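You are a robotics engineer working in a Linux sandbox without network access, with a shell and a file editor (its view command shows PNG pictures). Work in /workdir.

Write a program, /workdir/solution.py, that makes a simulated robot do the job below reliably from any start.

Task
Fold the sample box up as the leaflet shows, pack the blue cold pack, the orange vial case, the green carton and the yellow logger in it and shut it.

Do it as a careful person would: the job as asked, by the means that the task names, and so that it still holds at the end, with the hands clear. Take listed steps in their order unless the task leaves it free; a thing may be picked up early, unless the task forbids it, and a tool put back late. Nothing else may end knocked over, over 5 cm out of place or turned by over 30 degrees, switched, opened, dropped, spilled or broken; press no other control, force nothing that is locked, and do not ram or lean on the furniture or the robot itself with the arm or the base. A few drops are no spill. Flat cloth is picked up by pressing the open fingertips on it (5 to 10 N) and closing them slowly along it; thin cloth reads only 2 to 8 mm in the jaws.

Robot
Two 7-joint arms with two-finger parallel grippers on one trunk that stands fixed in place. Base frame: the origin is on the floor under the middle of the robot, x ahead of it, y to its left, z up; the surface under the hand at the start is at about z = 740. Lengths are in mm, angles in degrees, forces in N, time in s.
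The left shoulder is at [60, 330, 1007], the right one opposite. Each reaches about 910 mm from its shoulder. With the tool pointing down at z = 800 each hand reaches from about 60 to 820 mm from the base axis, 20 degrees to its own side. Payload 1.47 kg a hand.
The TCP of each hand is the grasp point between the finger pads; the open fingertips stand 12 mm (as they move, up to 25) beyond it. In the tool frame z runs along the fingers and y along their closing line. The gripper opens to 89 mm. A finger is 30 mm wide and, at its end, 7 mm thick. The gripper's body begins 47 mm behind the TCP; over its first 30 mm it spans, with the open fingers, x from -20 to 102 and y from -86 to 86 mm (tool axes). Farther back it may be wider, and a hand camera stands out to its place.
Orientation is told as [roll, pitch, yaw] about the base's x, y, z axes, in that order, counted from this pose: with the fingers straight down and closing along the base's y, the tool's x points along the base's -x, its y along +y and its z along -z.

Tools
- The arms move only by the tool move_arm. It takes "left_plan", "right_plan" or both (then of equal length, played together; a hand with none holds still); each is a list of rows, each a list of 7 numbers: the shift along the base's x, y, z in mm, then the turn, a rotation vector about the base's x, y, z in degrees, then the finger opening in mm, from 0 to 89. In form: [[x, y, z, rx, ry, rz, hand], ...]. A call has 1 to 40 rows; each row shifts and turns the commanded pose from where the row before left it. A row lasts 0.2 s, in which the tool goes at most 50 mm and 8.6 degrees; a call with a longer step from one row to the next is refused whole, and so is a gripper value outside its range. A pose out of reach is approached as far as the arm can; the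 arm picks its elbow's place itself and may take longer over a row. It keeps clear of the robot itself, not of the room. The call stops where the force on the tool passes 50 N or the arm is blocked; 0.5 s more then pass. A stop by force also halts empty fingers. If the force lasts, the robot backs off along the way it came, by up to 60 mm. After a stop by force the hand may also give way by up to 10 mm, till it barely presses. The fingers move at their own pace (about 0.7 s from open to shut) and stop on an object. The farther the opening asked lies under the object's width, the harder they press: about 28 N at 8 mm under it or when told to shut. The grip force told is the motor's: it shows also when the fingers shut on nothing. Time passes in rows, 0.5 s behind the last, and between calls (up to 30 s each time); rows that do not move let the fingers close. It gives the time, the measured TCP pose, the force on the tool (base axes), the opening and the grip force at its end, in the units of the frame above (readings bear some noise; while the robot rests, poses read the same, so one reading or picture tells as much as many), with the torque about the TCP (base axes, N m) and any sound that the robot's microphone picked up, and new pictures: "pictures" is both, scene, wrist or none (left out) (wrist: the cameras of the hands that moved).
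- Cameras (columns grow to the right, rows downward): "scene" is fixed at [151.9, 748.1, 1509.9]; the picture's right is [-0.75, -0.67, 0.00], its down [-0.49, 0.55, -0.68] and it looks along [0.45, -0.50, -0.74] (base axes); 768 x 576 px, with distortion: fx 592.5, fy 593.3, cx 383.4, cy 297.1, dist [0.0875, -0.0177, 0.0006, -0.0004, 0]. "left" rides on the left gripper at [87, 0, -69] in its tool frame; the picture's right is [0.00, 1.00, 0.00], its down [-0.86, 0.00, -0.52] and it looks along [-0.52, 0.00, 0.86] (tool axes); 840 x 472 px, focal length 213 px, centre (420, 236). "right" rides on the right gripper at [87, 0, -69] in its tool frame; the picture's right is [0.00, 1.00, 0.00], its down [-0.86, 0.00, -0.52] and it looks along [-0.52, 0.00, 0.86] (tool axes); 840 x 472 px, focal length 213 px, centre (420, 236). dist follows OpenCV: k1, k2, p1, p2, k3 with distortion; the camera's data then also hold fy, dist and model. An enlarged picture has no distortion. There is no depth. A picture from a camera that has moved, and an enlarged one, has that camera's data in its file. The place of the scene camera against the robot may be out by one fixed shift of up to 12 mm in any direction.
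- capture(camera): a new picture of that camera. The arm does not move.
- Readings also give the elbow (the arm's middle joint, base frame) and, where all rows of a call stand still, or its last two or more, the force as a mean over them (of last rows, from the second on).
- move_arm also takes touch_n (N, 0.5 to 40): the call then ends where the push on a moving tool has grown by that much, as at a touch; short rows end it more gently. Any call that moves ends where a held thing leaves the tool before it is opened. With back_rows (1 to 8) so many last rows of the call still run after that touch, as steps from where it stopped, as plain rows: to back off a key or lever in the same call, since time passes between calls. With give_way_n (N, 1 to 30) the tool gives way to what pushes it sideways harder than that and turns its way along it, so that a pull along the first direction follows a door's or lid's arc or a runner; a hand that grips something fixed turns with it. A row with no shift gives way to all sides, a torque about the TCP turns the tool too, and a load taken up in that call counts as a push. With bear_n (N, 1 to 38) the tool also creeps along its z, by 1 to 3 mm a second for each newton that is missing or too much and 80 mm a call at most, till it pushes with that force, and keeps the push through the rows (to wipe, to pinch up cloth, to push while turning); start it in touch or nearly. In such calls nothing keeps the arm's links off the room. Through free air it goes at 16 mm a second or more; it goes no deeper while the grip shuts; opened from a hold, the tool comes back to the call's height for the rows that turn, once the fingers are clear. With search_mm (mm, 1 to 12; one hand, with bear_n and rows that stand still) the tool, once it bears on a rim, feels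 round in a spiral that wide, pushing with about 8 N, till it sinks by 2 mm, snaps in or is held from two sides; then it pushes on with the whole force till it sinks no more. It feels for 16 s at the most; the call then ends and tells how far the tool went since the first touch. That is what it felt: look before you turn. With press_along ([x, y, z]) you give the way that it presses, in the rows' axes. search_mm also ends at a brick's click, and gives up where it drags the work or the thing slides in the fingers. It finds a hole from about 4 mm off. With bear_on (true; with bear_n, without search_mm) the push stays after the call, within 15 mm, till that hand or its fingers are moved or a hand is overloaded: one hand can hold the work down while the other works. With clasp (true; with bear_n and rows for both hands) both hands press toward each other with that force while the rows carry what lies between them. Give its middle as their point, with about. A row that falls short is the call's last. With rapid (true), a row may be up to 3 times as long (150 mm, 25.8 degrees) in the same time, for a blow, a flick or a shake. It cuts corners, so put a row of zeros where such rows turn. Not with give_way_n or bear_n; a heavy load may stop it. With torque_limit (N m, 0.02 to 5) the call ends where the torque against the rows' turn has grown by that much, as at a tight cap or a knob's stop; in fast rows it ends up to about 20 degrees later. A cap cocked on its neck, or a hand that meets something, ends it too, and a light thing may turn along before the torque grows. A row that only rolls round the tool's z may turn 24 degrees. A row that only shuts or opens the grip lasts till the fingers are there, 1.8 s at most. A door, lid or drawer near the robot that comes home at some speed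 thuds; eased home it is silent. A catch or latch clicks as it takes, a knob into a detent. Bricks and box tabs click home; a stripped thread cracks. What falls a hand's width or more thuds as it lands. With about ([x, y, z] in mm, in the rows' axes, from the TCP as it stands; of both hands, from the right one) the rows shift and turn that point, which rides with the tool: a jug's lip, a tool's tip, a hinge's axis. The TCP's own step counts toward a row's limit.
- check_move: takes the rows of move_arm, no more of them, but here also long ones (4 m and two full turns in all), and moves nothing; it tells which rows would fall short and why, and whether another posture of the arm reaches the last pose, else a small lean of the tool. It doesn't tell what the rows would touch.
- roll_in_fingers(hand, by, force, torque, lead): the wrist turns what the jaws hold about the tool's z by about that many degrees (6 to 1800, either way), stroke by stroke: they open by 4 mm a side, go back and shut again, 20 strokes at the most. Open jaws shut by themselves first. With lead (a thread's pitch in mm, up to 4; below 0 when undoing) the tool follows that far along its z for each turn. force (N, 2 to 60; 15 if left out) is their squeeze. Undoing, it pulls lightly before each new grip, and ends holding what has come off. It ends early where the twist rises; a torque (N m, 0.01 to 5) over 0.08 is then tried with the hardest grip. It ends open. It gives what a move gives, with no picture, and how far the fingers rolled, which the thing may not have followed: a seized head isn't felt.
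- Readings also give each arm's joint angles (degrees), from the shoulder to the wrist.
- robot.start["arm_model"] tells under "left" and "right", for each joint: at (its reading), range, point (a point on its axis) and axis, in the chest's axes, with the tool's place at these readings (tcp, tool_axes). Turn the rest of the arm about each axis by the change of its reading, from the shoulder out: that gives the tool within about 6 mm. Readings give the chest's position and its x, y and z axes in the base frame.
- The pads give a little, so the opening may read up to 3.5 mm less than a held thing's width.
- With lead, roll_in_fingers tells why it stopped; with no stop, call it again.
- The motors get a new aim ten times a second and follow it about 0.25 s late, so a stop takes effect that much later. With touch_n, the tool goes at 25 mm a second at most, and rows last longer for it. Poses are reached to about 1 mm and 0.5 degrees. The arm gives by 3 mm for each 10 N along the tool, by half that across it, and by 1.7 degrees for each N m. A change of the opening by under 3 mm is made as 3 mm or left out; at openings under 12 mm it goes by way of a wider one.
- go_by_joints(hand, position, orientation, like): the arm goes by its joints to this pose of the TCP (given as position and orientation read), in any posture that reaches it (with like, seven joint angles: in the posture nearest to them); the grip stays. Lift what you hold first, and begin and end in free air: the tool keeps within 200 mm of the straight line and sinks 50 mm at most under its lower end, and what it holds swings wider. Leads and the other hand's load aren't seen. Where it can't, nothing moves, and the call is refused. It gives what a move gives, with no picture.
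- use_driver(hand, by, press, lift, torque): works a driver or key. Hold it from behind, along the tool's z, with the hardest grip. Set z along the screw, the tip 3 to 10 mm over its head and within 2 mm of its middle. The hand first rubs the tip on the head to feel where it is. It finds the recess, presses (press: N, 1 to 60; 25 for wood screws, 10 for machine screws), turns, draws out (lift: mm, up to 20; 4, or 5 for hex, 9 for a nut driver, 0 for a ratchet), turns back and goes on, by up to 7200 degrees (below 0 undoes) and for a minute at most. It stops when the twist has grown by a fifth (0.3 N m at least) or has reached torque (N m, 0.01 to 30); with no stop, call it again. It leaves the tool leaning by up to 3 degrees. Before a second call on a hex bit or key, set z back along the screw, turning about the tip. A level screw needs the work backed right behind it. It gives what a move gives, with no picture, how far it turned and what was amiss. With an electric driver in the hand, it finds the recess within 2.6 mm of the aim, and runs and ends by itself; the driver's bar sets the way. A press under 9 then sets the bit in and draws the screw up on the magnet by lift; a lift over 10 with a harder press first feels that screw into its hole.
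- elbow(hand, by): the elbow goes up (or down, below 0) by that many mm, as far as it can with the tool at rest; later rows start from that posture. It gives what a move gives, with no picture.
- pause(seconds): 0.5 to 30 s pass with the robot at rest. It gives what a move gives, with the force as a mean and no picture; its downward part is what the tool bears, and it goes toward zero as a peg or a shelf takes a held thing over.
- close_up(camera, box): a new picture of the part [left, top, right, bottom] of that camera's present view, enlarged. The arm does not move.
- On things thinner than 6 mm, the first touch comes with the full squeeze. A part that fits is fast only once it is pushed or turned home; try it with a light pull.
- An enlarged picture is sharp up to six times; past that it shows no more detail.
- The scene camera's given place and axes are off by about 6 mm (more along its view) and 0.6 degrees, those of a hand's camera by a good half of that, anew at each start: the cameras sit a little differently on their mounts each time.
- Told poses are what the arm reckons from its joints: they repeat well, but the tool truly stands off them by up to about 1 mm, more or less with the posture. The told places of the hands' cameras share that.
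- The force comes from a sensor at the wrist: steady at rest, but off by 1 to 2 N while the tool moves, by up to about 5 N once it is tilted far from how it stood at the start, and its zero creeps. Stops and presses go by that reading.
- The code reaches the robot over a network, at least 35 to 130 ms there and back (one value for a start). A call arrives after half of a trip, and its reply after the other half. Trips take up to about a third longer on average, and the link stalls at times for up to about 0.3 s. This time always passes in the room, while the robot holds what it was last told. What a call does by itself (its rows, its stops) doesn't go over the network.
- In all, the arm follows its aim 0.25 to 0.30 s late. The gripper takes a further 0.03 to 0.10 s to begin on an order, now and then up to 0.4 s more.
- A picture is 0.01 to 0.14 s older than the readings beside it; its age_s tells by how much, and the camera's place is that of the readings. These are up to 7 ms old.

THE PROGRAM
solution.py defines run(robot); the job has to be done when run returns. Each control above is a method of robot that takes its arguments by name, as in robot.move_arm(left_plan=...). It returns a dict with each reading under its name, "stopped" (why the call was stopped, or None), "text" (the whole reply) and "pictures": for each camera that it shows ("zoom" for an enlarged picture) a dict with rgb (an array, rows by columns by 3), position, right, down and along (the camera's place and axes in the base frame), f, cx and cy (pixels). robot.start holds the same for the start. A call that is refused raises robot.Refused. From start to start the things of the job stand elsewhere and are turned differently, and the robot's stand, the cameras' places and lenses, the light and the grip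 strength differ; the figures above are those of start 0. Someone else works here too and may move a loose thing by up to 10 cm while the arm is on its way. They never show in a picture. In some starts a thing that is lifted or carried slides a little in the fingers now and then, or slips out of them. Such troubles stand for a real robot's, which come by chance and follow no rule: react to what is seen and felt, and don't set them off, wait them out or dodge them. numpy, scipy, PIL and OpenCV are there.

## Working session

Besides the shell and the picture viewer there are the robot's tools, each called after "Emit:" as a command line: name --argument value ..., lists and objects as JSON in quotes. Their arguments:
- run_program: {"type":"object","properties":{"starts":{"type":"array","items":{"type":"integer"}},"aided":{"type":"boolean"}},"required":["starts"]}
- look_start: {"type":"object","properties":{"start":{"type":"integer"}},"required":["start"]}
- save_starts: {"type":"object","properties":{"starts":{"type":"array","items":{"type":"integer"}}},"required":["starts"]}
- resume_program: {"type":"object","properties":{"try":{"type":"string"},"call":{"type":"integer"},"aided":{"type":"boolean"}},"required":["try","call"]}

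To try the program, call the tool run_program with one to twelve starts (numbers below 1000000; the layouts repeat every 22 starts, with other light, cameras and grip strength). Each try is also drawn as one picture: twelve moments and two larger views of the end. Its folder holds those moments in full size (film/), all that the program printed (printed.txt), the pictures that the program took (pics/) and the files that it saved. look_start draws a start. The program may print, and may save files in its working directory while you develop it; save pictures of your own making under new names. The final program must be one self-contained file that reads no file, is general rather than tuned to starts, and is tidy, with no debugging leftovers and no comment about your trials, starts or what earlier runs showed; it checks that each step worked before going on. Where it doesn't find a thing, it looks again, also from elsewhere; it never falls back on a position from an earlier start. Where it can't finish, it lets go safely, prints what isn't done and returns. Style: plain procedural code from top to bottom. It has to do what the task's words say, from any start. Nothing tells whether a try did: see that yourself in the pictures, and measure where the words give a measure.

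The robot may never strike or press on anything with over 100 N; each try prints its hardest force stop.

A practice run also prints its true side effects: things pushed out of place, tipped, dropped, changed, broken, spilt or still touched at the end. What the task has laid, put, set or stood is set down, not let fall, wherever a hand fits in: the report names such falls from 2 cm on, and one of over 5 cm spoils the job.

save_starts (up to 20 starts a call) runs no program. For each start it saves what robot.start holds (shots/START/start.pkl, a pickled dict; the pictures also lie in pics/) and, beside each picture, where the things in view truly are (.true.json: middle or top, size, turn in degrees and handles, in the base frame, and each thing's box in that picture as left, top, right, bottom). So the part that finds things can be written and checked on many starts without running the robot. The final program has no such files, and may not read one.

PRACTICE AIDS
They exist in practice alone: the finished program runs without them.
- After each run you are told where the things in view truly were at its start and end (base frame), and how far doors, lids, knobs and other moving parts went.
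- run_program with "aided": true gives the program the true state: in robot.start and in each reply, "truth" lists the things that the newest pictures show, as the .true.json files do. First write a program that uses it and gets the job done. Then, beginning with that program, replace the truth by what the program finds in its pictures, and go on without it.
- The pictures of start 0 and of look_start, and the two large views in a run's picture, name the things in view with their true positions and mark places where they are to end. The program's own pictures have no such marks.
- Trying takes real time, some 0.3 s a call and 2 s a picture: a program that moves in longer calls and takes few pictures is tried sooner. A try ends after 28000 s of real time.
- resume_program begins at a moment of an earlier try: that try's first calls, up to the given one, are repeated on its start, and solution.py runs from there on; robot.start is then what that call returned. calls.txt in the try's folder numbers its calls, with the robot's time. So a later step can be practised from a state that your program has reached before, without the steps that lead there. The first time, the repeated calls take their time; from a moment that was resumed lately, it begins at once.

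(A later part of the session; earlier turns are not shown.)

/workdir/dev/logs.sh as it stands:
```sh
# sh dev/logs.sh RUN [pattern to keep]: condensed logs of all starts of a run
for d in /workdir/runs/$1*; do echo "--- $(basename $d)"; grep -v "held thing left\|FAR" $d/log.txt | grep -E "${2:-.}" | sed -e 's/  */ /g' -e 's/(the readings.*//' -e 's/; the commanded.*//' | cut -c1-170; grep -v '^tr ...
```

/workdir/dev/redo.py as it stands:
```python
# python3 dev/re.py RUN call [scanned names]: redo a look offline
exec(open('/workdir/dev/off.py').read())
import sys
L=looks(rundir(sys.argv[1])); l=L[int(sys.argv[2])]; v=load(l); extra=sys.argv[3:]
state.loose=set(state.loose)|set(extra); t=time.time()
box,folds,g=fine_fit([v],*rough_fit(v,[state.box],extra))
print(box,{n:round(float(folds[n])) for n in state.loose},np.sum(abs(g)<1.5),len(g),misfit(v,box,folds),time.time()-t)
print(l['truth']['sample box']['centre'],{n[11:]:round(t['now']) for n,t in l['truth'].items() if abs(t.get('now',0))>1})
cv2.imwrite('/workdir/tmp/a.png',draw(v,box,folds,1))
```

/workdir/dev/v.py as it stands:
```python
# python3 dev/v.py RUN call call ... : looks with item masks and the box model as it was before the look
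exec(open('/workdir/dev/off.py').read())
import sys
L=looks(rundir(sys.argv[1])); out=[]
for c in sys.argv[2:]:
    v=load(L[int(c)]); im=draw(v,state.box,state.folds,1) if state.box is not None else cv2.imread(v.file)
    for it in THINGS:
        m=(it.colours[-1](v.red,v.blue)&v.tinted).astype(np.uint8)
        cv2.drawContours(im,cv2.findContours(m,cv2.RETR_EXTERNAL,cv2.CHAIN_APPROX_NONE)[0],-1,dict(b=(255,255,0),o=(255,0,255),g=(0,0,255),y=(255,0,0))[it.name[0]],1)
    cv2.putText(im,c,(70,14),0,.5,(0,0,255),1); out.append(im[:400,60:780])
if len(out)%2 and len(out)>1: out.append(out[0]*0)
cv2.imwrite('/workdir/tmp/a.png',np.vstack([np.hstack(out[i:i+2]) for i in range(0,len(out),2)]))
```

Emit:
run_program --starts '[1,5,7,9,11,17]' --aided true

```text
start 1: the program ran to its end; ended at 634 s after 307 calls; force stops 0; side effects: none; picture: runs/052_start1/film.png
truly, at the start (base frame, mm): sample box middle [634.0, 112.0, 741.0], turned 21.0 degrees; blue cold pack middle [660.0, -182.0, 750.0], turned 108.0 degrees; sample box inside top [633.0, 114.0, 743.0], turned 21.0 degrees; orange vial case middle [542.0, -132.0, 751.0], turned -21.0 degrees; green carton middle [480.0, -244.0, 751.0], turned -81.0 degrees; yellow logger middle [550.0, -245.0, 749.0], turned 167.0 degrees; sample box left back ear middle [476.0, 168.0, 741.0], turned to 0.0 degrees (shut 90.0, open 0.0); sample box left side middle [514.0, 67.0, 741.0], turned to 0.0 degrees (shut 90.0, open 0.0); sample box left lid wing middle [449.0, 272.0, 741.0], turned to 0.0 degrees (shut 90.0, open 0.0); sample box left front ear middle [552.0, -33.0, 741.0], turned to -0.0 degrees (shut 90.0, open 0.0); sample box back wall middle [596.0, 214.0, 741.0], turned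 to -0.0 degrees (shut 90.0, open 0.0); sample box lid middle [560.0, 310.0, 741.0], turned to 0.0 degrees (shut 90.0, open 0.0); sample box front wall middle [672.0, 11.0, 741.0], turned to -0.0 degrees (shut 90.0, open 0.0); sample box wall top middle [682.0, -17.0, 741.0], turned to -0.0 degrees (shut 90.0, open 0.0); sample box inner wall middle [693.0, -45.0, 741.0], turned to -0.0 degrees (shut 90.0, open 0.0); sample box lid flap middle [525.0, 402.0, 741.0], turned to 0.0 degrees (shut 90.0, open 0.0)
truly, at the end (base frame, mm): sample box middle [519.0, 107.0, 741.0], turned 0.0 degrees; blue cold pack middle [482.0, 137.0, 753.0], turned -179.0 degrees; sample box inside top [519.0, 109.0, 743.0], turned 0.0 degrees; orange vial case middle [563.0, 80.0, 754.0], turned 1.0 degrees; green carton middle [477.0, 76.0, 754.0], turned -179.0 degrees; yellow logger middle [565.0, 144.0, 752.0], turned 90.0 degrees; sample box lid flap middle [518.0, 363.0, 873.0], turned to 59.1 degrees (shut 90.0, open 0.0); sample box wall top middle [520.0, 29.0, 795.0], turned to 89.1 degrees (shut 90.0, open 0.0); sample box left lid wing middle [425.0, 290.0, 829.0], turned to 100.6 degrees (shut 90.0, open 0.0); sample box left side middle [418.0, 106.0, 768.0], turned to 90.8 degrees (shut 90.0, open 0.0); sample box lid middle [518.0, 299.0, 810.0], turned to 0.5 degrees (shut 90.0, open 0.0); sample box inner wall middle [520.0, 32.0, 769.0], turned to 90.1 degrees (shut 90.0, open 0.0); sample box front wall middle [520.0, 25.0, 768.0], turned to 89.5 degrees (shut 90.0, open 0.0); sample box left back ear middle [447.0, 184.0, 768.0], turned to 91.8 degrees (shut 90.0, open 0.0); sample box right lid wing middle [613.0, 291.0, 829.0], turned to 96.4 degrees (shut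 90.0, open 0.0); sample box right front ear middle [593.0, 29.0, 768.0], turned to 89.6 degrees (shut 90.0, open 0.0)
truly, parts that move: sample box left back ear turns from 90 (shut) to 0 (open) degrees: 0 at the start, -68 to 158.5 on the way, 91.8 at the end; sample box left side turns from 90 (shut) to 0 (open) degrees: 0 at the start, 0 to 157.7 on the way, 90.8 at the end; sample box left lid wing turns from 90 (shut) to 0 (open) degrees: 0 at the start, 0 to 168.7 on the way, 100.6 at the end; sample box left front ear turns from 90 (shut) to 0 (open) degrees: -0 at the start, -68.1 to 159.2 on the way, 89.6 at the end; sample box back wall turns from 90 (shut) to 0 (open) degrees: -0 at the start, -0.3 to 32.1 on the way, 31.7 at the end; sample box lid turns from 90 (shut) to 0 (open) degrees: 0 at the start, 0 to 10.7 on the way, 0.5 at the end; sample box front wall turns from 90 (shut) to 0 (open) degrees: -0 at the start, -0 to 90.6 on the way, 89.5 at the end; sample box wall top turns from 90 (shut) to 0 (open) degrees: -0 at the start, -0 to 98.4 on the way, 89.1 at the end
Stopped: the box does not look as it should by now. Not done: shut the lid.

start 5: the program ran to its end; ended at 612 s after 291 calls; force stops 0; side effects: none; picture: runs/052_start5/film.png
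truly, at the start (base frame, mm): sample box middle [613.0, 224.0, 741.0], turned 36.0 degrees; blue cold pack middle [447.0, 39.0, 750.0], turned -171.0 degrees; sample box inside top [612.0, 226.0, 743.0], turned 36.0 degrees; orange vial case middle [512.0, -199.0, 751.0], turned -123.0 degrees; green carton middle [469.0, -68.0, 751.0], turned -95.0 degrees; yellow logger middle [583.0, -95.0, 749.0], turned -79.0 degrees; sample box back wall middle [549.0, 312.0, 741.0], turned to -0.0 degrees (shut 90.0, open 0.0); sample box lid middle [489.0, 395.0, 741.0], turned to 0.0 degrees (shut 90.0, open 0.0); sample box right back ear middle [653.0, 387.0, 741.0], turned to 0.0 degrees (shut 90.0, open 0.0); sample box left back ear middle [446.0, 236.0, 741.0], turned to 0.0 degrees (shut 90.0, open 0.0); sample box right side middle [717.0, 300.0, 741.0], turned to 0.0 degrees (shut 90.0, open 0.0); sample box right lid wing middle [582.0, 467.0, 741.0], turned to 0.0 degrees (shut 90.0, open 0.0); sample box left side middle [510.0, 149.0, 741.0], turned to 0.0 degrees (shut 90.0, open 0.0); sample box left lid wing middle [392.0, 329.0, 741.0], turned to 0.0 degrees (shut 90.0, open 0.0); sample box left front ear middle [573.0, 62.0, 741.0], turned to -0.0 degrees (shut 90.0, open 0.0); sample box front wall middle [677.0, 137.0, 741.0], turned to -0.0 degrees (shut 90.0, open 0.0)
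truly, at the end (base frame, mm): sample box middle [520.0, 108.0, 741.0], turned 0.0 degrees; blue cold pack middle [481.0, 140.0, 753.0], turned -180.0 degrees; sample box inside top [520.0, 110.0, 743.0], turned 0.0 degrees; orange vial case middle [565.0, 79.0, 754.0], turned 180.0 degrees; green carton middle [476.0, 79.0, 754.0], turned -180.0 degrees; yellow logger middle [564.0, 144.0, 752.0], turned -89.0 degrees; sample box lid flap middle [519.0, 364.0, 872.0], turned to 59.4 degrees (shut 90.0, open 0.0); sample box wall top middle [521.0, 29.0, 795.0], turned to 88.3 degrees (shut 90.0, open 0.0); sample box left lid wing middle [426.0, 292.0, 829.0], turned to 99.9 degrees (shut 90.0, open 0.0); sample box left side middle [419.0, 107.0, 768.0], turned to 90.9 degrees (shut 90.0, open 0.0); sample box lid middle [519.0, 300.0, 810.0], turned to -0.3 degrees (shut 90.0, open 0.0); sample box inner wall middle [520.0, 33.0, 769.0], turned to 90.9 degrees (shut 90.0, open 0.0); sample box front wall middle [521.0, 26.0, 768.0], turned to 89.5 degrees (shut 90.0, open 0.0); sample box left back ear middle [448.0, 185.0, 768.0], turned to 90.9 degrees (shut 90.0, open 0.0); sample box right lid wing middle [614.0, 292.0, 829.0], turned to 95.5 degrees (shut 90.0, open 0.0); sample box right front ear middle [593.0, 30.0, 768.0], turned to 89.6 degrees (shut 90.0, open 0.0)
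truly, parts that move: sample box back wall turns from 90 (shut) to 0 (open) degrees: -0 at the start, -0.4 to 32.4 on the way, 31.9 at the end; sample box lid turns from 90 (shut) to 0 (open) degrees: 0 at the start, -0.3 to 10.1 on the way, -0.3 at the end; sample box right back ear turns from 90 (shut) to 0 (open) degrees: 0 at the start, -24.4 to 160.3 on the way, 92.5 at the end; sample box left back ear turns from 90 (shut) to 0 (open) degrees: 0 at the start, -61.2 to 158.3 on the way, 90.9 at the end; sample box right side turns from 90 (shut) to 0 (open) degrees: 0 at the start, 0 to 145 on the way, 89.1 at the end; sample box right lid wing turns from 90 (shut) to 0 (open) degrees: 0 at the start, 0 to 166.6 on the way, 95.5 at the end; sample box left side turns from 90 (shut) to 0 (open) degrees: 0 at the start, 0 to 155.5 on the way, 90.9 at the end; sample box left lid wing turns from 90 (shut) to 0 (open) degrees: 0 at the start, 0 to 167.5 on the way, 99.9 at the end
Stopped: the box does not look as it should by now. Not done: shut the lid.

start 7: the program ran to its end; ended at 585 s after 281 calls; force stops 0; side effects: none; picture: runs/052_start7/film.png
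truly, at the start (base frame, mm): sample box middle [563.0, 126.0, 741.0], turned 142.0 degrees; blue cold pack middle [679.0, -302.0, 750.0], turned 102.0 degrees; sample box inside top [562.0, 124.0, 743.0], turned 142.0 degrees; orange vial case middle [547.0, -218.0, 751.0], turned 65.0 degrees; green carton middle [697.0, -182.0, 751.0], turned -150.0 degrees; yellow logger middle [490.0, -370.0, 749.0], turned 8.0 degrees; sample box right back ear middle [396.0, 119.0, 741.0], turned to 0.0 degrees (shut 90.0, open 0.0); sample box right lid wing middle [339.0, 28.0, 741.0], turned to 0.0 degrees (shut 90.0, open 0.0); sample box back wall middle [497.0, 40.0, 741.0], turned to -0.0 degrees (shut 90.0, open 0.0); sample box lid middle [434.0, -41.0, 741.0], turned to -0.0 degrees (shut 90.0, open 0.0); sample box lid flap middle [373.0, -119.0, 741.0], turned to 0.0 degrees (shut 90.0, open 0.0); sample box right side middle [461.0, 204.0, 741.0], turned to 0.0 degrees (shut 90.0, open 0.0); sample box left lid wing middle [524.0, -116.0, 741.0], turned to 0.0 degrees (shut 90.0, open 0.0); sample box left back ear middle [598.0, -38.0, 741.0], turned to 0.0 degrees (shut 90.0, open 0.0); sample box right front ear middle [527.0, 289.0, 741.0], turned to -0.0 degrees (shut 90.0, open 0.0); sample box left side middle [664.0, 47.0, 741.0], turned to 0.0 degrees (shut 90.0, open 0.0)
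truly, at the end (base frame, mm): sample box middle [521.0, 108.0, 741.0], turned 0.0 degrees; blue cold pack middle [483.0, 140.0, 753.0], turned -179.0 degrees; sample box inside top [521.0, 109.0, 743.0], turned 0.0 degrees; orange vial case middle [564.0, 81.0, 754.0], turned 0.0 degrees; green carton middle [478.0, 77.0, 754.0], turned -179.0 degrees; yellow logger middle [565.0, 144.0, 752.0], turned 91.0 degrees; sample box lid flap middle [519.0, 363.0, 874.0], turned to 58.5 degrees (shut 90.0, open 0.0); sample box wall top middle [522.0, 29.0, 795.0], turned to 88.4 degrees (shut 90.0, open 0.0); sample box left lid wing middle [426.0, 290.0, 830.0], turned to 99.9 degrees (shut 90.0, open 0.0); sample box left side middle [420.0, 107.0, 768.0], turned to 90.6 degrees (shut 90.0, open 0.0); sample box lid middle [520.0, 299.0, 811.0], turned to -0.2 degrees (shut 90.0, open 0.0); sample box inner wall middle [522.0, 33.0, 769.0], turned to 90.8 degrees (shut 90.0, open 0.0); sample box front wall middle [522.0, 26.0, 768.0], turned to 89.5 degrees (shut 90.0, open 0.0); sample box left back ear middle [449.0, 185.0, 768.0], turned to 90.9 degrees (shut 90.0, open 0.0); sample box right lid wing middle [615.0, 291.0, 830.0], turned to 95.6 degrees (shut 90.0, open 0.0); sample box right front ear middle [594.0, 30.0, 768.0], turned to 89.6 degrees (shut 90.0, open 0.0)
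truly, parts that move: sample box right back ear turns from 90 (shut) to 0 (open) degrees: 0 at the start, -27.9 to 159.8 on the way, 91.4 at the end; sample box right lid wing turns from 90 (shut) to 0 (open) degrees: 0 at the start, 0 to 168.8 on the way, 95.6 at the end; sample box back wall turns from 90 (shut) to 0 (open) degrees: -0 at the start, -0.1 to 32.8 on the way, 32.6 at the end; sample box lid turns from 90 (shut) to 0 (open) degrees: -0 at the start, -0.2 to 9 on the way, -0.2 at the end; sample box lid flap turns from 90 (shut) to 0 (open) degrees: 0 at the start, 0 to 104.9 on the way, 58.5 at the end; sample box right side turns from 90 (shut) to 0 (open) degrees: 0 at the start, 0 to 146.6 on the way, 89.2 at the end; sample box left lid wing turns from 90 (shut) to 0 (open) degrees: 0 at the start, 0 to 167.6 on the way, 99.9 at the end; sample box left back ear turns from 90 (shut) to 0 (open) degrees: 0 at the start, -58.8 to 159 on the way, 90.9 at the end
Stopped: the box does not look as it should by now. Not done: shut the lid.

start 9: the program ran to its end; ended at 633 s after 314 calls; force stops 0; side effects: none; picture: runs/052_start9/film.png
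truly, at the start (base frame, mm): sample box middle [533.0, 197.0, 741.0], turned 3.0 degrees; blue cold pack middle [535.0, -140.0, 750.0], turned 177.0 degrees; sample box inside top [533.0, 199.0, 743.0], turned 3.0 degrees; orange vial case middle [677.0, -252.0, 751.0], turned -3.0 degrees; green carton middle [734.0, -71.0, 751.0], turned 94.0 degrees; yellow logger middle [482.0, -61.0, 749.0], turned -122.0 degrees; sample box left side middle [405.0, 190.0, 741.0], turned to 0.0 degrees (shut 90.0, open 0.0); sample box left front ear middle [411.0, 83.0, 741.0], turned to -0.0 degrees (shut 90.0, open 0.0); sample box left back ear middle [399.0, 297.0, 741.0], turned to 0.0 degrees (shut 90.0, open 0.0); sample box front wall middle [539.0, 89.0, 741.0], turned to -0.0 degrees (shut 90.0, open 0.0); sample box wall top middle [541.0, 59.0, 741.0], turned to -0.0 degrees (shut 90.0, open 0.0); sample box back wall middle [527.0, 305.0, 741.0], turned to -0.0 degrees (shut 90.0, open 0.0); sample box inner wall middle [542.0, 30.0, 741.0], turned to -0.0 degrees (shut 90.0, open 0.0); sample box left lid wing middle [404.0, 405.0, 741.0], turned to 0.0 degrees (shut 90.0, open 0.0); sample box right side middle [661.0, 204.0, 741.0], turned to 0.0 degrees (shut 90.0, open 0.0); sample box right front ear middle [667.0, 97.0, 741.0], turned to -0.0 degrees (shut 90.0, open 0.0)
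truly, at the end (base frame, mm): sample box middle [521.0, 106.0, 741.0], turned 0.0 degrees; blue cold pack middle [483.0, 138.0, 753.0], turned -180.0 degrees; sample box inside top [521.0, 107.0, 743.0], turned 0.0 degrees; orange vial case middle [563.0, 79.0, 754.0], turned 0.0 degrees; green carton middle [479.0, 75.0, 754.0], turned 0.0 degrees; yellow logger middle [565.0, 143.0, 752.0], turned -90.0 degrees; sample box lid flap middle [519.0, 357.0, 874.0], turned to 65.6 degrees (shut 90.0, open 0.0); sample box wall top middle [521.0, 27.0, 795.0], turned to 89.1 degrees (shut 90.0, open 0.0); sample box left lid wing middle [426.0, 288.0, 829.0], turned to 99.4 degrees (shut 90.0, open 0.0); sample box left side middle [419.0, 105.0, 768.0], turned to 90.9 degrees (shut 90.0, open 0.0); sample box lid middle [519.0, 297.0, 810.0], turned to 2.8 degrees (shut 90.0, open 0.0); sample box inner wall middle [521.0, 31.0, 769.0], turned to 90.2 degrees (shut 90.0, open 0.0); sample box left back ear middle [448.0, 183.0, 768.0], turned to 90.7 degrees (shut 90.0, open 0.0); sample box right lid wing middle [614.0, 289.0, 829.0], turned to 95.8 degrees (shut 90.0, open 0.0); sample box right front ear middle [594.0, 28.0, 768.0], turned to 89.6 degrees (shut 90.0, open 0.0); sample box back wall middle [520.0, 210.0, 755.0], turned to 30.5 degrees (shut 90.0, open 0.0)
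truly, parts that move: sample box left side turns from 90 (shut) to 0 (open) degrees: 0 at the start, 0 to 157.6 on the way, 90.9 at the end; sample box left front ear turns from 90 (shut) to 0 (open) degrees: -0 at the start, -68.1 to 158.2 on the way, 89.6 at the end; sample box left back ear turns from 90 (shut) to 0 (open) degrees: 0 at the start, -68 to 158.3 on the way, 90.7 at the end; sample box front wall turns from 90 (shut) to 0 (open) degrees: -0 at the start, -0.1 to 90.6 on the way, 89.5 at the end; sample box wall top turns from 90 (shut) to 0 (open) degrees: -0 at the start, -0 to 98.2 on the way, 89.1 at the end; sample box back wall turns from 90 (shut) to 0 (open) degrees: -0 at the start, -0.4 to 31 on the way, 30.5 at the end; sample box inner wall turns from 90 (shut) to 0 (open) degrees: -0 at the start, -1.4 to 109.1 on the way, 90.2 at the end; sample box left lid wing turns from 90 (shut) to 0 (open) degrees: 0 at the start, 0 to 166.8 on the way, 99.4 at the end
Stopped: the box does not look as it should by now. Not done: shut the lid.

start 11: the program ran to its end; ended at 314 s after 158 calls; force stops 0; side effects: none; picture: runs/052_start11/film.png
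truly, at the start (base frame, mm): sample box middle [650.0, 103.0, 741.0], turned 34.0 degrees; blue cold pack middle [496.0, -368.0, 750.0], turned -47.0 degrees; sample box inside top [649.0, 104.0, 743.0], turned 34.0 degrees; orange vial case middle [490.0, -168.0, 751.0], turned -170.0 degrees; green carton middle [783.0, -328.0, 751.0], turned -160.0 degrees; yellow logger middle [721.0, -183.0, 749.0], turned -2.0 degrees; sample box left back ear middle [484.0, 121.0, 741.0], turned to 0.0 degrees (shut 90.0, open 0.0); sample box left lid wing middle [433.0, 216.0, 741.0], turned to 0.0 degrees (shut 90.0, open 0.0); sample box left side middle [544.0, 31.0, 741.0], turned to 0.0 degrees (shut 90.0, open 0.0); sample box back wall middle [590.0, 193.0, 741.0], turned to -0.0 degrees (shut 90.0, open 0.0); sample box lid middle [532.0, 278.0, 741.0], turned to -0.0 degrees (shut 90.0, open 0.0); sample box left front ear middle [604.0, -58.0, 741.0], turned to -0.0 degrees (shut 90.0, open 0.0); sample box lid flap middle [477.0, 360.0, 741.0], turned to 0.0 degrees (shut 90.0, open 0.0); sample box front wall middle [710.0, 13.0, 741.0], turned to -0.0 degrees (shut 90.0, open 0.0); sample box right back ear middle [696.0, 263.0, 741.0], turned to 0.0 degrees (shut 90.0, open 0.0); sample box right lid wing middle [628.0, 346.0, 741.0], turned to 0.0 degrees (shut 90.0, open 0.0)
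truly, at the end (base frame, mm): sample box middle [548.0, 238.0, 742.0], turned 2.0 degrees; blue cold pack middle [496.0, -368.0, 750.0], turned -47.0 degrees; sample box inside top [548.0, 240.0, 743.0], turned 2.0 degrees; orange vial case middle [490.0, -168.0, 751.0], turned -170.0 degrees; green carton middle [698.0, -280.0, 751.0], turned -161.0 degrees; yellow logger middle [721.0, -183.0, 749.0], turned -2.0 degrees; sample box left back ear middle [473.0, 314.0, 768.0], turned to 91.2 degrees (shut 90.0, open 0.0); sample box right back ear middle [619.0, 318.0, 769.0], turned to 91.4 degrees (shut 90.0, open 0.0); sample box inner wall middle [552.0, 93.0, 798.0], turned to 1.3 degrees (shut 90.0, open 0.0); sample box back wall middle [544.0, 347.0, 742.0], turned to 0.3 degrees (shut 90.0, open 0.0); sample box left side middle [446.0, 235.0, 768.0], turned to 89.2 degrees (shut 90.0, open 0.0); sample box right side middle [651.0, 242.0, 768.0], turned to 87.0 degrees (shut 90.0, open 0.0); sample box wall top middle [552.0, 113.0, 777.0], turned to 7.8 degrees (shut 90.0, open 0.0); sample box left front ear middle [478.0, 159.0, 768.0], turned to 91.7 degrees (shut 90.0, open 0.0); sample box right front ear middle [624.0, 163.0, 769.0], turned to 90.9 degrees (shut 90.0, open 0.0); sample box front wall middle [551.0, 136.0, 758.0], turned to 38.2 degrees (shut 90.0, open 0.0)
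truly, parts that move: sample box left back ear turns from 90 (shut) to 0 (open) degrees: 0 at the start, -63.4 to 158.9 on the way, 91.2 at the end; sample box left lid wing turns from 90 (shut) to 0 (open) degrees: 0 at the start, 0 to 0 on the way, 0 at the end; sample box left side turns from 90 (shut) to 0 (open) degrees: 0 at the start, 0 to 156.2 on the way, 89.2 at the end; sample box back wall turns from 90 (shut) to 0 (open) degrees: -0 at the start, -0 to 0.3 on the way, 0.3 at the end; sample box lid turns from 90 (shut) to 0 (open) degrees: -0 at the start, -0.4 to -0 on the way, -0.3 at the end; sample box left front ear turns from 90 (shut) to 0 (open) degrees: -0 at the start, -63.5 to 159.6 on the way, 91.7 at the end; sample box lid flap turns from 90 (shut) to 0 (open) degrees: 0 at the start, 0 to 0 on the way, 0 at the end; sample box front wall turns from 90 (shut) to 0 (open) degrees: -0 at the start, -0 to 81.7 on the way, 38.2 at the end
Stopped: the box does not look as it should by now. Not done: fold the front wall over; fold the lid's wings and flap; raise the back wall; pack the things; shut the lid.

start 17: the program ran to its end; ended at 645 s after 329 calls; force stops 0; side effects: none; picture: runs/052_start17/film.png
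truly, at the start (base frame, mm): sample box middle [562.0, 330.0, 741.0], turned 0.0 degrees; blue cold pack middle [593.0, 0.0, 750.0], turned -107.0 degrees; sample box inside top [562.0, 332.0, 743.0], turned 0.0 degrees; orange vial case middle [475.0, -64.0, 751.0], turned 23.0 degrees; green carton middle [747.0, 14.0, 751.0], turned 145.0 degrees; yellow logger middle [715.0, -94.0, 749.0], turned 125.0 degrees; sample box left side middle [434.0, 330.0, 741.0], turned to 0.0 degrees (shut 90.0, open 0.0); sample box left back ear middle [433.0, 437.0, 741.0], turned to 0.0 degrees (shut 90.0, open 0.0); sample box back wall middle [561.0, 439.0, 741.0], turned to -0.0 degrees (shut 90.0, open 0.0); sample box left front ear middle [435.0, 222.0, 741.0], turned to -0.0 degrees (shut 90.0, open 0.0); sample box left lid wing middle [443.0, 544.0, 741.0], turned to 0.0 degrees (shut 90.0, open 0.0); sample box front wall middle [563.0, 222.0, 741.0], turned to -0.0 degrees (shut 90.0, open 0.0); sample box lid middle [561.0, 542.0, 741.0], turned to 0.0 degrees (shut 90.0, open 0.0); sample box wall top middle [563.0, 192.0, 741.0], turned to -0.0 degrees (shut 90.0, open 0.0); sample box right side middle [690.0, 331.0, 741.0], turned to 0.0 degrees (shut 90.0, open 0.0); sample box right back ear middle [689.0, 439.0, 741.0], turned to 0.0 degrees (shut 90.0, open 0.0)
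truly, at the end (base frame, mm): sample box middle [522.0, 108.0, 741.0], turned 0.0 degrees; blue cold pack middle [485.0, 137.0, 753.0], turned -180.0 degrees; sample box inside top [522.0, 109.0, 743.0], turned 0.0 degrees; orange vial case middle [565.0, 80.0, 754.0], turned 1.0 degrees; green carton middle [481.0, 77.0, 754.0], turned -179.0 degrees; yellow logger middle [568.0, 143.0, 752.0], turned 90.0 degrees; sample box lid flap middle [520.0, 365.0, 872.0], turned to 57.6 degrees (shut 90.0, open 0.0); sample box wall top middle [523.0, 29.0, 795.0], turned to 89.6 degrees (shut 90.0, open 0.0); sample box left lid wing middle [427.0, 291.0, 828.0], turned to 99.5 degrees (shut 90.0, open 0.0); sample box left side middle [421.0, 107.0, 768.0], turned to 90.9 degrees (shut 90.0, open 0.0); sample box lid middle [521.0, 300.0, 809.0], turned to 0.9 degrees (shut 90.0, open 0.0); sample box inner wall middle [523.0, 33.0, 768.0], turned to 89.6 degrees (shut 90.0, open 0.0); sample box front wall middle [523.0, 26.0, 768.0], turned to 89.5 degrees (shut 90.0, open 0.0); sample box left back ear middle [450.0, 184.0, 768.0], turned to 91.9 degrees (shut 90.0, open 0.0); sample box right lid wing middle [616.0, 293.0, 828.0], turned to 95.4 degrees (shut 90.0, open 0.0); sample box right front ear middle [596.0, 30.0, 768.0], turned to 89.6 degrees (shut 90.0, open 0.0)
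truly, parts that move: sample box left side turns from 90 (shut) to 0 (open) degrees: 0 at the start, 0 to 156.4 on the way, 90.9 at the end; sample box left back ear turns from 90 (shut) to 0 (open) degrees: 0 at the start, -63.9 to 159.1 on the way, 91.9 at the end; sample box back wall turns from 90 (shut) to 0 (open) degrees: -0 at the start, -0.3 to 35.9 on the way, 31 at the end; sample box left front ear turns from 90 (shut) to 0 (open) degrees: -0 at the start, -63.9 to 159.1 on the way, 89.6 at the end; sample box left lid wing turns from 90 (shut) to 0 (open) degrees: 0 at the start, 0 to 167 on the way, 99.5 at the end; sample box front wall turns from 90 (shut) to 0 (open) degrees: -0 at the start, -0 to 90.6 on the way, 89.5 at the end; sample box lid turns from 90 (shut) to 0 (open) degrees: 0 at the start, 0 to 11.4 on the way, 0.9 at the end; sample box wall top turns from 90 (shut) to 0 (open) degrees: -0 at the start, -0 to 97.7 on the way, 89.6 at the end
Stopped: the box does not look as it should by now. Not done: shut the lid.
```

```bash
cd /workdir; sh dev/logs.sh 052 "BAD|STOP|FAIL|==|SOUND|None"
```

```text
--- 052_start1
#16 t39 == 0 find the box and the things (24s) box[633.7 111.6 20.6] 
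#16 t39 == 1 make room (0s) box[633.7 111.6 20.6] 
#39 t84 == 2 bring the box within reach (54s) box[543.9 235.6 0.2] NS50
#65 t157 == 3 raise the sides (78s) box[545. 236.8 0.8] NbE-38 NfE-38 NS94 FbE-10 FfE-10 FS86
#95 t228 == 4 fold the ears in (92s) box[547. 233.6 0.3] NbE92 NfE92 NS90 FbE92 FfE91 FS86
 SOUND 135 heard: click, click
#148 t332 == 5 fold the front wall over (146s) box[551.9 234.9 0.1] f90 inner90 NbE92 NfE90 NS90 FbE92 FfE90 FS89 top90
#203 t460 == 6 fold the lid's wings and flap (192s) box[523.3 112.3 0. ] f90 inner90 NbE92 NfE90 NW101 NS90 flap59 FbE92 FfE90 FW99 FS89 top89
#222 t499 == 7 raise the back wall (57s) box[521.7 106.4 0.6] b32 f90 inner90 NbE92 NfE90 NW101 NS91 flap59 FbE92 FfE90 FW96 FS89 top89
 sight#230 b floor72 None 
 look#270 r BAD n117/126 a[1370 0] err[3.4 0.2 0.1] b35/32 FW101 flap56 NW104
 look#270 r BAD n117/126 a[1370 0] err[3.4 0.2 0.1] b35/32 FW101 flap56 NW104
 look#270 r BAD n117/126 a[1370 0] err[3.4 0.2 0.1] b35/32 FW101 flap56 NW104
 sight#292 y floor72 None 
#296 t619 == 8 pack the things (114s) box[521. 107.1 0.6] b32 f90 inner90 NbE92 NfE90 NW101 NS91 flap59 FbE92 FfE90 FW96 FS89 top89
 look#298 r BAD n361/410 a[911 0] err[0.9 0.2 0.1] b32/32 FW99 flap55/59 NW102
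 look#298 r BAD n361/410 a[911 0] err[0.9 0.2 0.1] b32/32 FW99 flap55/59 NW102
 look#298 r BAD n361/410 a[911 0] err[0.9 0.2 0.1] b32/32 FW99 flap55/59 NW102
 look#300 r BAD n299/345 a[1493 0] err[1.6 1. 0. ] b33/32 FW99 flap55/59 NW103/101
 look#300 r BAD n299/345 a[1493 0] err[1.6 1. 0. ] b33/32 FW99 flap55/59 NW103/101
 look#300 r BAD n299/345 a[1493 0] err[1.6 1. 0. ] b33/32 FW99 flap55/59 NW103/101
 look#302 r BAD n283/327 a[1572 0] err[1.9 2.1 0.1] b33 FW100 flap51/59 NW104/101
 look#302 r BAD n283/327 a[1572 0] err[1.9 2.1 0. ] b33 FW100 flap51/59 NW104/101
 look#302 r BAD n283/327 a[1572 0] err[1.9 2.1 0.1] b33 FW100 flap51/59 NW104/101
FAILED look_at_box:460 < approach:467 < hold_side_wall:975 < shut_lid:1024 the box does not look as it should by now
Stopped: the box does not look as it should by now. Not done: shut the lid.
--- 052_start11
 sight#16 b floor0 None 
 sight#16 g floor0 None 
 sight#16 g floor0 None 
 sight#16 g floor0 None 
 sight#18 g floor0 None 
 sight#20 g floor0 None 
 sight#22 g floor0 None 
#24 t54 == 0 find the box and the things (32s) box[648.2 102.5 33.8] 
#42 t78 == 1 make room (17s) box[648.2 102.5 33.8] 
#66 t125 == 2 bring the box within reach (56s) box[542.6 234.4 0.5] NS51
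#93 t196 == 3 raise the sides (83s) box[542.3 236. 1.8] NbE-35 NfE-35 NS93 FbE-12 FfE-12 FS86
 look#95 l BAD n192/210 a[ 0 958] err[ 0.4 -0.8 -0.2] FbE-8/-12 FfE-11/-12 FS79/86 NbE-30 NfE-36/-35 NS99/93
 look#95 l BAD n194/208 a[ 0 950] err[ 0.3 -0.7 -0.2] FbE-10/-12 FfE9/-12 FS86/86 NbE-30 NfE-35/-35 NS99/93
 look#95 l BAD n192/210 a[ 0 958] err[ 0.4 -0.8 -0.2] FbE-8/-12 FfE-11/-12 FS79/86 NbE-30 NfE-36/-35 NS99/93
#125 t263 == 4 fold the ears in (86s) box[543.6 234.7 1.5] NbE91 NfE92 NS89 FbE91 FfE91 FS87
 look#148 r BAD n93/123 a[ 5 2021] err[ 2.4 23.8 -0. ] FS91/87 NS86/89
 look#148 r BAD n94/123 a[ 5 2021] err[ 2.4 23.8 -0. ] FS91/87 NS86/89
 look#148 r BAD n93/123 a[ 5 2021] err[ 2.4 23.8 -0. ] FS91/87 NS86/89
 look#150 r BAD n97/158 a[ 158 1679] err[ 3.6 23.9 -0.7] FS92/87 NS85/89
 look#150 r BAD n102/158 a[ 158 1679] err[ 3.4 23.9 -0.6] FS92/87 NS85/89
 look#150 r BAD n97/158 a[ 158 1679] err[ 3.6 23.9 -0.7] FS92/87 NS85/89
 look#152 r BAD n132/181 a[ 976 1088] err[ 0. 24.2 0.2] FS88/87 NS90/89
 look#152 r BAD n133/183 a[ 967 1088] err[ 0. 24.2 0.2] FS88/87 NS90/89
 look#152 r BAD n132/181 a[ 976 1088] err[ 0. 24.2 0.2] FS88/87 NS90/89
FAILED look_at_box:460 < approach:467 < pry:742 < push_up:777 < fold_over:793 < close_front:938 the box does not look as it should by now
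Stopped: the box does not look as it should by now. Not done: fold the front wall over; fold the lid's wings and flap; raise the back wall; pack the things; shut the lid.
--- 052_start17
#16 t39 == 0 find the box and the things (24s) box[561.8 330.2 0.4] 
#36 t78 == 1 make room (28s) box[561.8 330.2 0.4] 
#68 t134 == 2 bring the box within reach (66s) box[548.3 233.5 0.6] NS50
#95 t203 == 3 raise the sides (81s) box[548.4 234.8 1.6] NbE-35 NfE-35 NS93 FbE-10 FfE-10 FS86
 look#97 l BAD n217/241 a[ 0 1008] err[ 1.1 0.8 -0.3] FbE-9/-10 FfE-10/-10 FS84/86 NbE-33 NfE-36/-35 NS97/93
 look#97 l BAD n208/226 a[1672 1086] err[ 1.2 0.8 -0.3] FbE-8/-10 FfE-2/-10 FS82/86 NbE-33 NfE-9/-35 NS97/93
 look#97 l BAD n217/241 a[ 0 1008] err[ 1.1 0.8 -0.3] FbE-9/-10 FfE-10/-10 FS84/86 NbE-33 NfE-36/-35 NS97/93
#127 t276 == 4 fold the ears in (92s) box[549.1 232.1 0.9] NbE92 NfE92 NS90 FbE93 FfE92 FS86
 SOUND 174 heard: click, click
#187 t387 == 5 fold the front wall over (156s) box[554.7 234.9 1.7] f90 inner89 NbE92 NfE90 NS90 FbE93 FfE90 FS89 top90
#242 t510 == 6 fold the lid's wings and flap (178s) box[526.7 113.2 -0.5] f90 inner90 NbE92 NfE90 NW100 NS90 flap58 FbE93 FfE90 FW99 FS89 top90
#261 t547 == 7 raise the back wall (54s) box[522.9 107.8 0.6] b31 f90 inner90 NbE92 NfE90 NW100 NS91 lid1 flap58 FbE93 FfE90 FW95 FS89 top90
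 sight#278 b floor72 None 
 look#301 r BAD n121/130 a[1487 0] err[2.3 0.2 0. ] b34/31 FW100 flap55/58 NW103
 look#301 r BAD n121/130 a[1487 0] err[2.3 0.2 0. ] b34/31 FW100 flap55/58 NW103
 look#301 r BAD n121/130 a[1487 0] err[2.3 0.2 0. ] b34/31 FW100 flap55/58 NW103
#318 t630 == 8 pack the things (83s) box[522.3 108.6 0.4] b31 f90 inner90 NbE92 NfE90 NW100 NS91 lid1 flap58 FbE93 FfE90 FW95 FS89 top90
 look#320 r BAD n375/414 a[1246 62] err[ 0.6 0.4 -0. ] b32/31 FW100 flap52/58 NW101/100
 look#320 r BAD n253/297 a[4384 0] err[ 0.7 0.4 -0.1] b73/31 FW64 flap55/58 NW480/100
 look#320 r BAD n375/413 a[1246 62] err[ 0.6 0.4 -0. ] b32/31 FW100 flap52/58 NW101/100
 look#322 r BAD n305/349 a[1503 0] err[0.4 0.8 0. ] b32/31 FW99 flap57/58 NW102/100
 look#322 r BAD n305/349 a[1503 0] err[0.4 0.8 0. ] b32/31 FW99 flap57/58 NW102/100
 look#322 r BAD n305/349 a[1503 0] err[0.4 0.8 0. ] b32/31 FW99 flap57/58 NW102/100
 look#324 r BAD n281/331 a[1682 0] err[0.3 2.2 0.1] b32/31 FW98 flap56/58 NW102/100
 look#324 r BAD n281/331 a[1682 0] err[0.3 2.2 0.1] b32/31 FW98 flap56/58 NW102/100
 look#324 r BAD n281/331 a[1682 0] err[0.3 2.2 0.1] b32/31 FW98 flap56/58 NW102/100
FAILED look_at_box:460 < approach:467 < hold_side_wall:975 < shut_lid:1024 the box does not look as it should by now
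Stopped: the box does not look as it should by now. Not done: shut the lid.
--- 052_start5
#16 t39 == 0 find the box and the things (22s) box[612.7 223. 35.9] 
#26 t58 == 1 make room (13s) box[612.7 223. 35.9] 
#49 t103 == 2 bring the box within reach (52s) box[542. 235.1 0.3] NS50
#76 t176 == 3 raise the sides (84s) box[542.1 236.9 1.2] NbE-33 NfE-33 NS92 FbE-10 FfE-10 FS86
#106 t245 == 4 fold the ears in (85s) box[542.7 234. 1.6] NbE91 NfE92 NS87 FbE93 FfE90 FS86
 SOUND 145 heard: click, click
#158 t348 == 5 fold the front wall over (141s) box[548.9 236.9 1.9] f90 inner91 NbE91 NfE90 NS90 FbE93 FfE90 FS89 top88
#213 t476 == 6 fold the lid's wings and flap (187s) box[525.2 112.1 -0.8] f90 inner91 NbE91 NfE90 NW100 NS90 flap59 FbE92 FfE90 FW99 FS89 top88
#232 t518 == 7 raise the back wall (62s) box[520.1 106.6 0.3] b32 f90 inner91 NbE91 NfE90 NW100 NS91 flap59 FbE92 FfE90 FW96 FS89 top88
 sight#240 b floor72 None 
 look#263 r BAD n122/133 a[1608 0] err[ 1. -1.7 -0.4] b35/32 FW100 flap58 NW104
 look#263 r BAD n122/133 a[1608 0] err[ 1. -1.7 -0.4] b35/32 FW100 flap58 NW104
 look#263 r BAD n122/133 a[1608 0] err[ 1. -1.7 -0.4] b35/32 FW100 flap58 NW104
#280 t597 == 8 pack the things (78s) box[519.1 107.1 0.1] b32 f90 inner91 NbE91 NfE90 NW100 NS91 flap59 FbE92 FfE90 FW96 FS89 top88
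 look#282 r BAD n430/453 a[996 0] err[-1.8 -0.8 -0.2] b32/32 FW98 flap56/59 NW103
 look#282 r BAD n430/453 a[996 0] err[-1.8 -0.8 -0.2] b32/32 FW98 flap56/59 NW103
 look#282 r BAD n430/453 a[996 0] err[-1.8 -0.8 -0.2] b32/32 FW98 flap56/59 NW103
 look#284 r BAD n343/366 a[1393 0] err[-2. -0.2 -0.2] b32/32 FW98 flap61/59 NW102/100
 look#284 r BAD n343/366 a[1393 0] err[-2. -0.2 -0.2] b32/32 FW98 flap61/59 NW102/100
 look#284 r BAD n343/366 a[1393 0] err[-2. -0.2 -0.2] b32/32 FW98 flap61/59 NW102/100
 look#286 r BAD n324/341 a[1429 0] err[-2.9 0.7 -0.5] b32 FW98 flap57/59 NW102/100
 look#286 r BAD n324/341 a[1429 0] err[-2.9 0.7 -0.5] b32 FW98 flap57/59 NW102/100
 look#286 r BAD n324/341 a[1429 0] err[-2.9 0.7 -0.5] b32 FW98 flap57/59 NW102/100
FAILED look_at_box:460 < approach:467 < hold_side_wall:975 < shut_lid:1024 the box does not look as it should by now
Stopped: the box does not look as it should by now. Not done: shut the lid.
--- 052_start7
 sight#16 b floor0 None 
 sight#16 y floor0 None 
#16 t37 == 0 find the box and the things (21s) box[562.2 125.1 142.5] 
#16 t37 == 1 make room (0s) box[562.2 125.1 142.5] 
#41 t93 == 2 bring the box within reach (61s) box[506.1 229.5 -0.4] FS50
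#69 t166 == 3 raise the sides (83s) box[514.9 230.8 -1.5] NbE-32 NfE-32 NS92 FbE-13 FfE-13 FS87
 look#71 l BAD n215/231 a[ 0 1325] err[ 1.1 -0.8 0.1] FbE-11/-13 FfE-13/-13 FS85/87 NbE-28 NfE-32/-32 NS99/92
#99 t234 == 4 fold the ears in (85s) box[513. 228.7 -1.9] NbE91 NfE91 NS89 FbE92 FfE91 FS87
 SOUND 137 heard: click, click
#150 t333 == 5 fold the front wall over (139s) box[514.6 228.9 -2.7] f90 inner90 NbE91 NfE90 NS90 FbE92 FfE90 FS89 top89
#203 t454 == 6 fold the lid's wings and flap (173s) box[526.8 113.2 -0.4] f90 inner91 NbE91 NfE90 NW100 NS90 flap58 FbE91 FfE90 FW101 FS89 top88
#222 t493 == 7 raise the back wall (55s) box[521.1 107.7 0.6] b33 f90 inner91 NbE91 NfE90 NW100 NS91 flap58 FbE91 FfE90 FW96 FS89 top88
 sight#230 b floor72 None 
 sight#242 o floor72 None 
 look#253 r BAD n119/130 a[1516 0] err[1.5 0. 0.3] b35/33 FW102 flap57 NW103
 look#253 r BAD n119/130 a[1516 0] err[1.5 0. 0.3] b35/33 FW102 flap57 NW103
 look#253 r BAD n119/130 a[1516 0] err[1.5 0. 0.3] b35/33 FW102 flap57 NW103
 sight#266 y floor72 None 
#270 t570 == 8 pack the things (78s) box[520.4 108.7 0.5] b33 f90 inner91 NbE91 NfE90 NW100 NS91 flap58 FbE91 FfE90 FW96 FS89 top88
 look#272 r BAD n401/437 a[1065 0] err[ 0.5 0.5 -0.1] b32/33 FW98 flap55/58 NW102/100
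 look#272 r BAD n401/437 a[1065 0] err[ 0.5 0.5 -0.1] b32/33 FW98 flap55/58 NW102/100
 look#272 r BAD n404/439 a[1065 0] err[ 0.3 0.6 -0. ] b32/33 FW98 flap56/58 NW102/100
 look#274 r BAD n312/349 a[1498 0] err[ 0.3 0.8 -0.1] b33/33 FW98 flap57/58 NW102/100
 look#274 r BAD n312/349 a[1498 0] err[ 0.3 0.8 -0.1] b33/33 FW98 flap57/58 NW102/100
 look#274 r BAD n312/349 a[1498 0] err[ 0.3 0.8 -0.1] b33/33 FW98 flap57/58 NW102/100
 look#276 r BAD n289/328 a[1578 0] err[ 0.1 1.3 -0.3] b34 FW101 flap47/58 NW102/100
 look#276 r BAD n289/328 a[1578 0] err[ 0.1 1.3 -0.3] b34 FW101 flap47/58 NW102/100
 look#276 r BAD n290/328 a[1578 0] err[ 0.1 1.2 -0.3] b34 FW101 flap47/58 NW102/100
FAILED look_at_box:460 < approach:467 < hold_side_wall:975 < shut_lid:1024 the box does not look as it should by now
Stopped: the box does not look as it should by now. Not done: shut the lid.
--- 052_start9
#16 t38 == 0 find the box and the things (23s) box[533.4 197.3 3.2] 
#26 t58 == 1 make room (12s) box[533.4 197.3 3.2] 
#57 t116 == 2 bring the box within reach (66s) box[544.3 237. 0.7] NS50
#84 t185 == 3 raise the sides (77s) box[544.2 238.4 1.5] NbE-38 NfE-38 NS94 FbE-10 FfE-10 FS86
#115 t254 == 4 fold the ears in (85s) box[544.1 236.1 1.2] NbE91 NfE91 NS89 FbE90 FfE92 FS86
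 SOUND 153 heard: click, click
#166 t353 == 5 fold the front wall over (136s) box[548.4 237.8 1.1] f90 inner90 NbE91 NfE90 NS90 FbE90 FfE90 FS89 top89
#228 t495 == 6 fold the lid's wings and flap (198s) box[526. 113.6 -0.3] f90 inner90 NbE91 NfE90 NW100 NS90 flap66 FbE90 FfE90 FW98 FS89 top89
#247 t533 == 7 raise the back wall (52s) box[521.3 106.6 0.5] b30 f90 inner90 NbE91 NfE90 NW99 NS91 lid3 flap66 FbE90 FfE90 FW96 FS89 top89
 sight#255 b floor72 None 
 sight#267 o floor72 None 
 look#278 r BAD n115/131 a[1189 0] err[ 2. 0.6 -0.1] b34/30 FW100 flap64 NW101
 look#278 r BAD n115/131 a[1189 0] err[ 2. 0.6 -0.1] b34/30 FW100 flap64 NW101
 look#278 r BAD n114/131 a[1189 0] err[ 2. 0.6 -0.1] b34/30 FW100 flap64 NW101
 sight#299 y floor72 None 
#303 t618 == 8 pack the things (81s) box[520.8 107.4 0.3] b30 f90 inner90 NbE91 NfE90 NW99 NS91 lid3 flap66 FbE90 FfE90 FW96 FS89 top89
 look#305 r BAD n407/448 a[1442 0] err[-0.2 0.5 -0. ] b33/30 FW100 flap58/66 NW102/99
 look#305 r BAD n407/448 a[1442 0] err[-0.2 0.5 -0. ] b33/30 FW100 flap58/66 NW102/99
 look#305 r BAD n407/448 a[1442 0] err[-0.2 0.5 -0. ] b33/30 FW100 flap58/66 NW102/99
 look#307 r BAD n311/350 a[1569 0] err[-0. 0.9 -0.1] b33/30 FW100 flap67/66 NW102/99
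 look#307 r BAD n311/350 a[1569 0] err[-0. 0.9 -0.1] b33/30 FW100 flap67/66 NW102/99
 look#307 r BAD n311/350 a[1569 0] err[-0. 0.9 -0.1] b33/30 FW100 flap67/66 NW102/99
 look#309 r BAD n329/336 a[1820 0] err[-0.7 1.5 -0.3] b32 FW99 flap62/66 NW101/99
 look#309 r BAD n329/336 a[1820 0] err[-0.7 1.5 -0.3] b32 FW99 flap62/66 NW101/99
 look#309 r BAD n329/336 a[1820 0] err[-0.7 1.5 -0.3] b32 FW99 flap62/66 NW101/99
FAILED look_at_box:460 < approach:467 < hold_side_wall:975 < shut_lid:1024 the box does not look as it should by now
Stopped: the box does not look as it should by now. Not done: shut the lid.
```

```bash
cd /workdir && grep -h "push_up" runs/052_start*/log.txt | cut -c1-75 | awk '{print $3,$4,$5,$0}' | sed -e 's/#.*tip/ tip/' | sort | awk 'NR%2==0' | head -30; python3 dev/redo.py 052_start7 71; cp tmp/a.png tmp/b.png; python3 dev/v.py 052_start9 278 305; cat dev/off.py
```

```text
push_up FS l  tip[ 88.3 -19.   39.8] F[ 4.  -0.3  2.3] g30 FS86
push_up FS l  tip[56.9 19.6 25.6] F[ 3.6 -0.2 12. ] g30 NbE-35 NfE-
push_up FS l  tip[57.  20.5 25.6] F[ 4.4  0.5 11.3] g31 NbE-38 NfE-
push_up FS l  tip[57.7 20.2 26. ] F[ 4.8  1.8 12.4] g31 NbE-32 NfE-
push_up FW l  tip[ 53.7 244.6  11.7] F[ 0.3 -0.3  4.6] g30 f90 inn
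push_up FW l  tip[ 54.5 244.   12. ] F[0.6 0.  4.6] g30 f90 inner9
push_up NS l  tip[-50.2  19.   23.6] F[-8.3 -0.3 17.5] g32 NbE-29 N
push_up NS l  tip[-51.   19.6  23.4] F[-9.4  2.3 17.7] g32 NbE-32 N
push_up NS l  tip[-53.1  20.6  22.7] F[-11.9   2.8  17.6] g32 NbE-3
push_up NS l  tip[-87.6  20.3  40.8] F[-4.2 -0.3  1.7] g30 NS86
push_up NS l  tip[-88.1  19.6  40.4] F[-4.5 -0.2  2.2] g30 NS85
push_up NS l  tip[-88.4  18.9  39.7] F[-3.7 -0.7  1.3] g31 NS85
push_up NW l  tip[-51.9 244.5  11. ] F[ 0.  -0.7  4.6] g30 f90 inn
push_up NW l  tip[-52.  244.3  11.5] F[-1.6 -0.9  4. ] g30 f90 inn
push_up f r  tip[ -0.2 -65.9 100.1] F[ 0.1 -1.3  0.2] g30 f81 inne
push_up f r  tip[ -0.3 -65.4  99.5] F[ 0.1 -1.8  0.6] g30 f82 inne
push_up f r  tip[ -1.  -64.8  99.5] F[-1.3 -1.7 -0.4] g30 f84 inne
push_up flap l  tip[  0.6 264.7  30.5] F[-0.2  3.3  3.3] g31 f90 i
push_up flap l  tip[  1.2 264.3  30.6] F[0.1 4.3 2.8] g31 f90 inne
push_up flap l  tip[ -0.3 264.5  29. ] F[-1.3  3.8  3.1] g30 f90 i
[516.1 230.2  -1.7] {'near side': 99, 'near front ear': -32, 'far side': 85, 'near back ear': -28, 'far back ear': -11, 'far front ear': -13} 215 231 (np.float32(0.0), np.float32(1325.4434)) 0.14524102210998535
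[515.0, 231.0, 741.0] {'right back ear': -13, 'left side': 92, 'right front ear': -13, 'right side': 87, 'left front ear': -32}
# offline harness: loads core+vision with a fake robot
import json,glob,time,cv2,numpy as np
np.set_printoptions(precision=1,suppress=True,linewidth=200)
exec(open('/workdir/dev/p1_core.py').read()+open('/workdir/dev/p2_vision.py').read())
class Fake:
    def capture(self,camera):
        c=json.load(open(self.f.replace('.png','.json'))); c['rgb']=cv2.imread(self.f)[...,::-1]; return dict(pictures={camera:c})
state.robot=Fake()
def view_of(f):
    state.robot.f=f; v=take_view('left' if f.endswith('left.png') else 'right'); v.file=f; return v
def truth_of(s):
    T={}
    for f in glob.glob(f'/workdir/shots/{s}/pics/*.true.json'):
        for t in json.load(open(f))['things']: T[t['name']]=t
    return T
def draw(v,box,folds,z=1):
    im=cv2.resize(cv2.imread(v.file),None,fx=z,fy=z,interpolation=cv2.INTER_CUBIC); fr=panel_frames(box,folds)
    for n,(pts,edge,nor) in outline_matches(v,box,folds,3).items():
        for e in edge: cv2.circle(im,tuple(((e+.5)*z-.5).round().astype(int).tolist()),1,(255,0,0),-1)
    for n,p in PANELS.items():
        for a,b in zip(p.outline,np.roll(p.outline,1,0)):
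            P=project(v,np.linspace(a,b,int(np.linalg.norm(b-a)/3)+2)@fr[n][0].T+fr[n][1])
            for q in ((P+.5)*z-.5).round():
                if 0<=q[0]<im.shape[1] and 0<=q[1]<im.shape[0]: im[int(q[1]),int(q[0])]=(0,0,255)
    return im
import pickle
def looks(d):
    out=[]; f=open(d+'/looks.pkl','rb')
    while True:
        try: out.append(pickle.load(f))
        except EOFError: break
    files={h:sorted(glob.glob(f'{d}/pics/*_{h}.png'))[1:] for h in SIDE}
    for h in SIDE:
        mine=[l for l in out if l['hand']==h]
        for l,x in zip(mine,files[h][-len(mine):] if mine else []): l['file']=x
    return {l['call']:l for l in out}
def load(l):
    state.box,state.folds,state.loose,state.mount,state.top=l['box'],dict(l['folds']),l['loose'],dict(l['mount']),l['top']
    return view_of(l['file'])
def rundir(n): return sorted(glob.glob(f'/workdir/runs/{n}*' if n!='last' else '/workdir/runs/*'))[-1]
```

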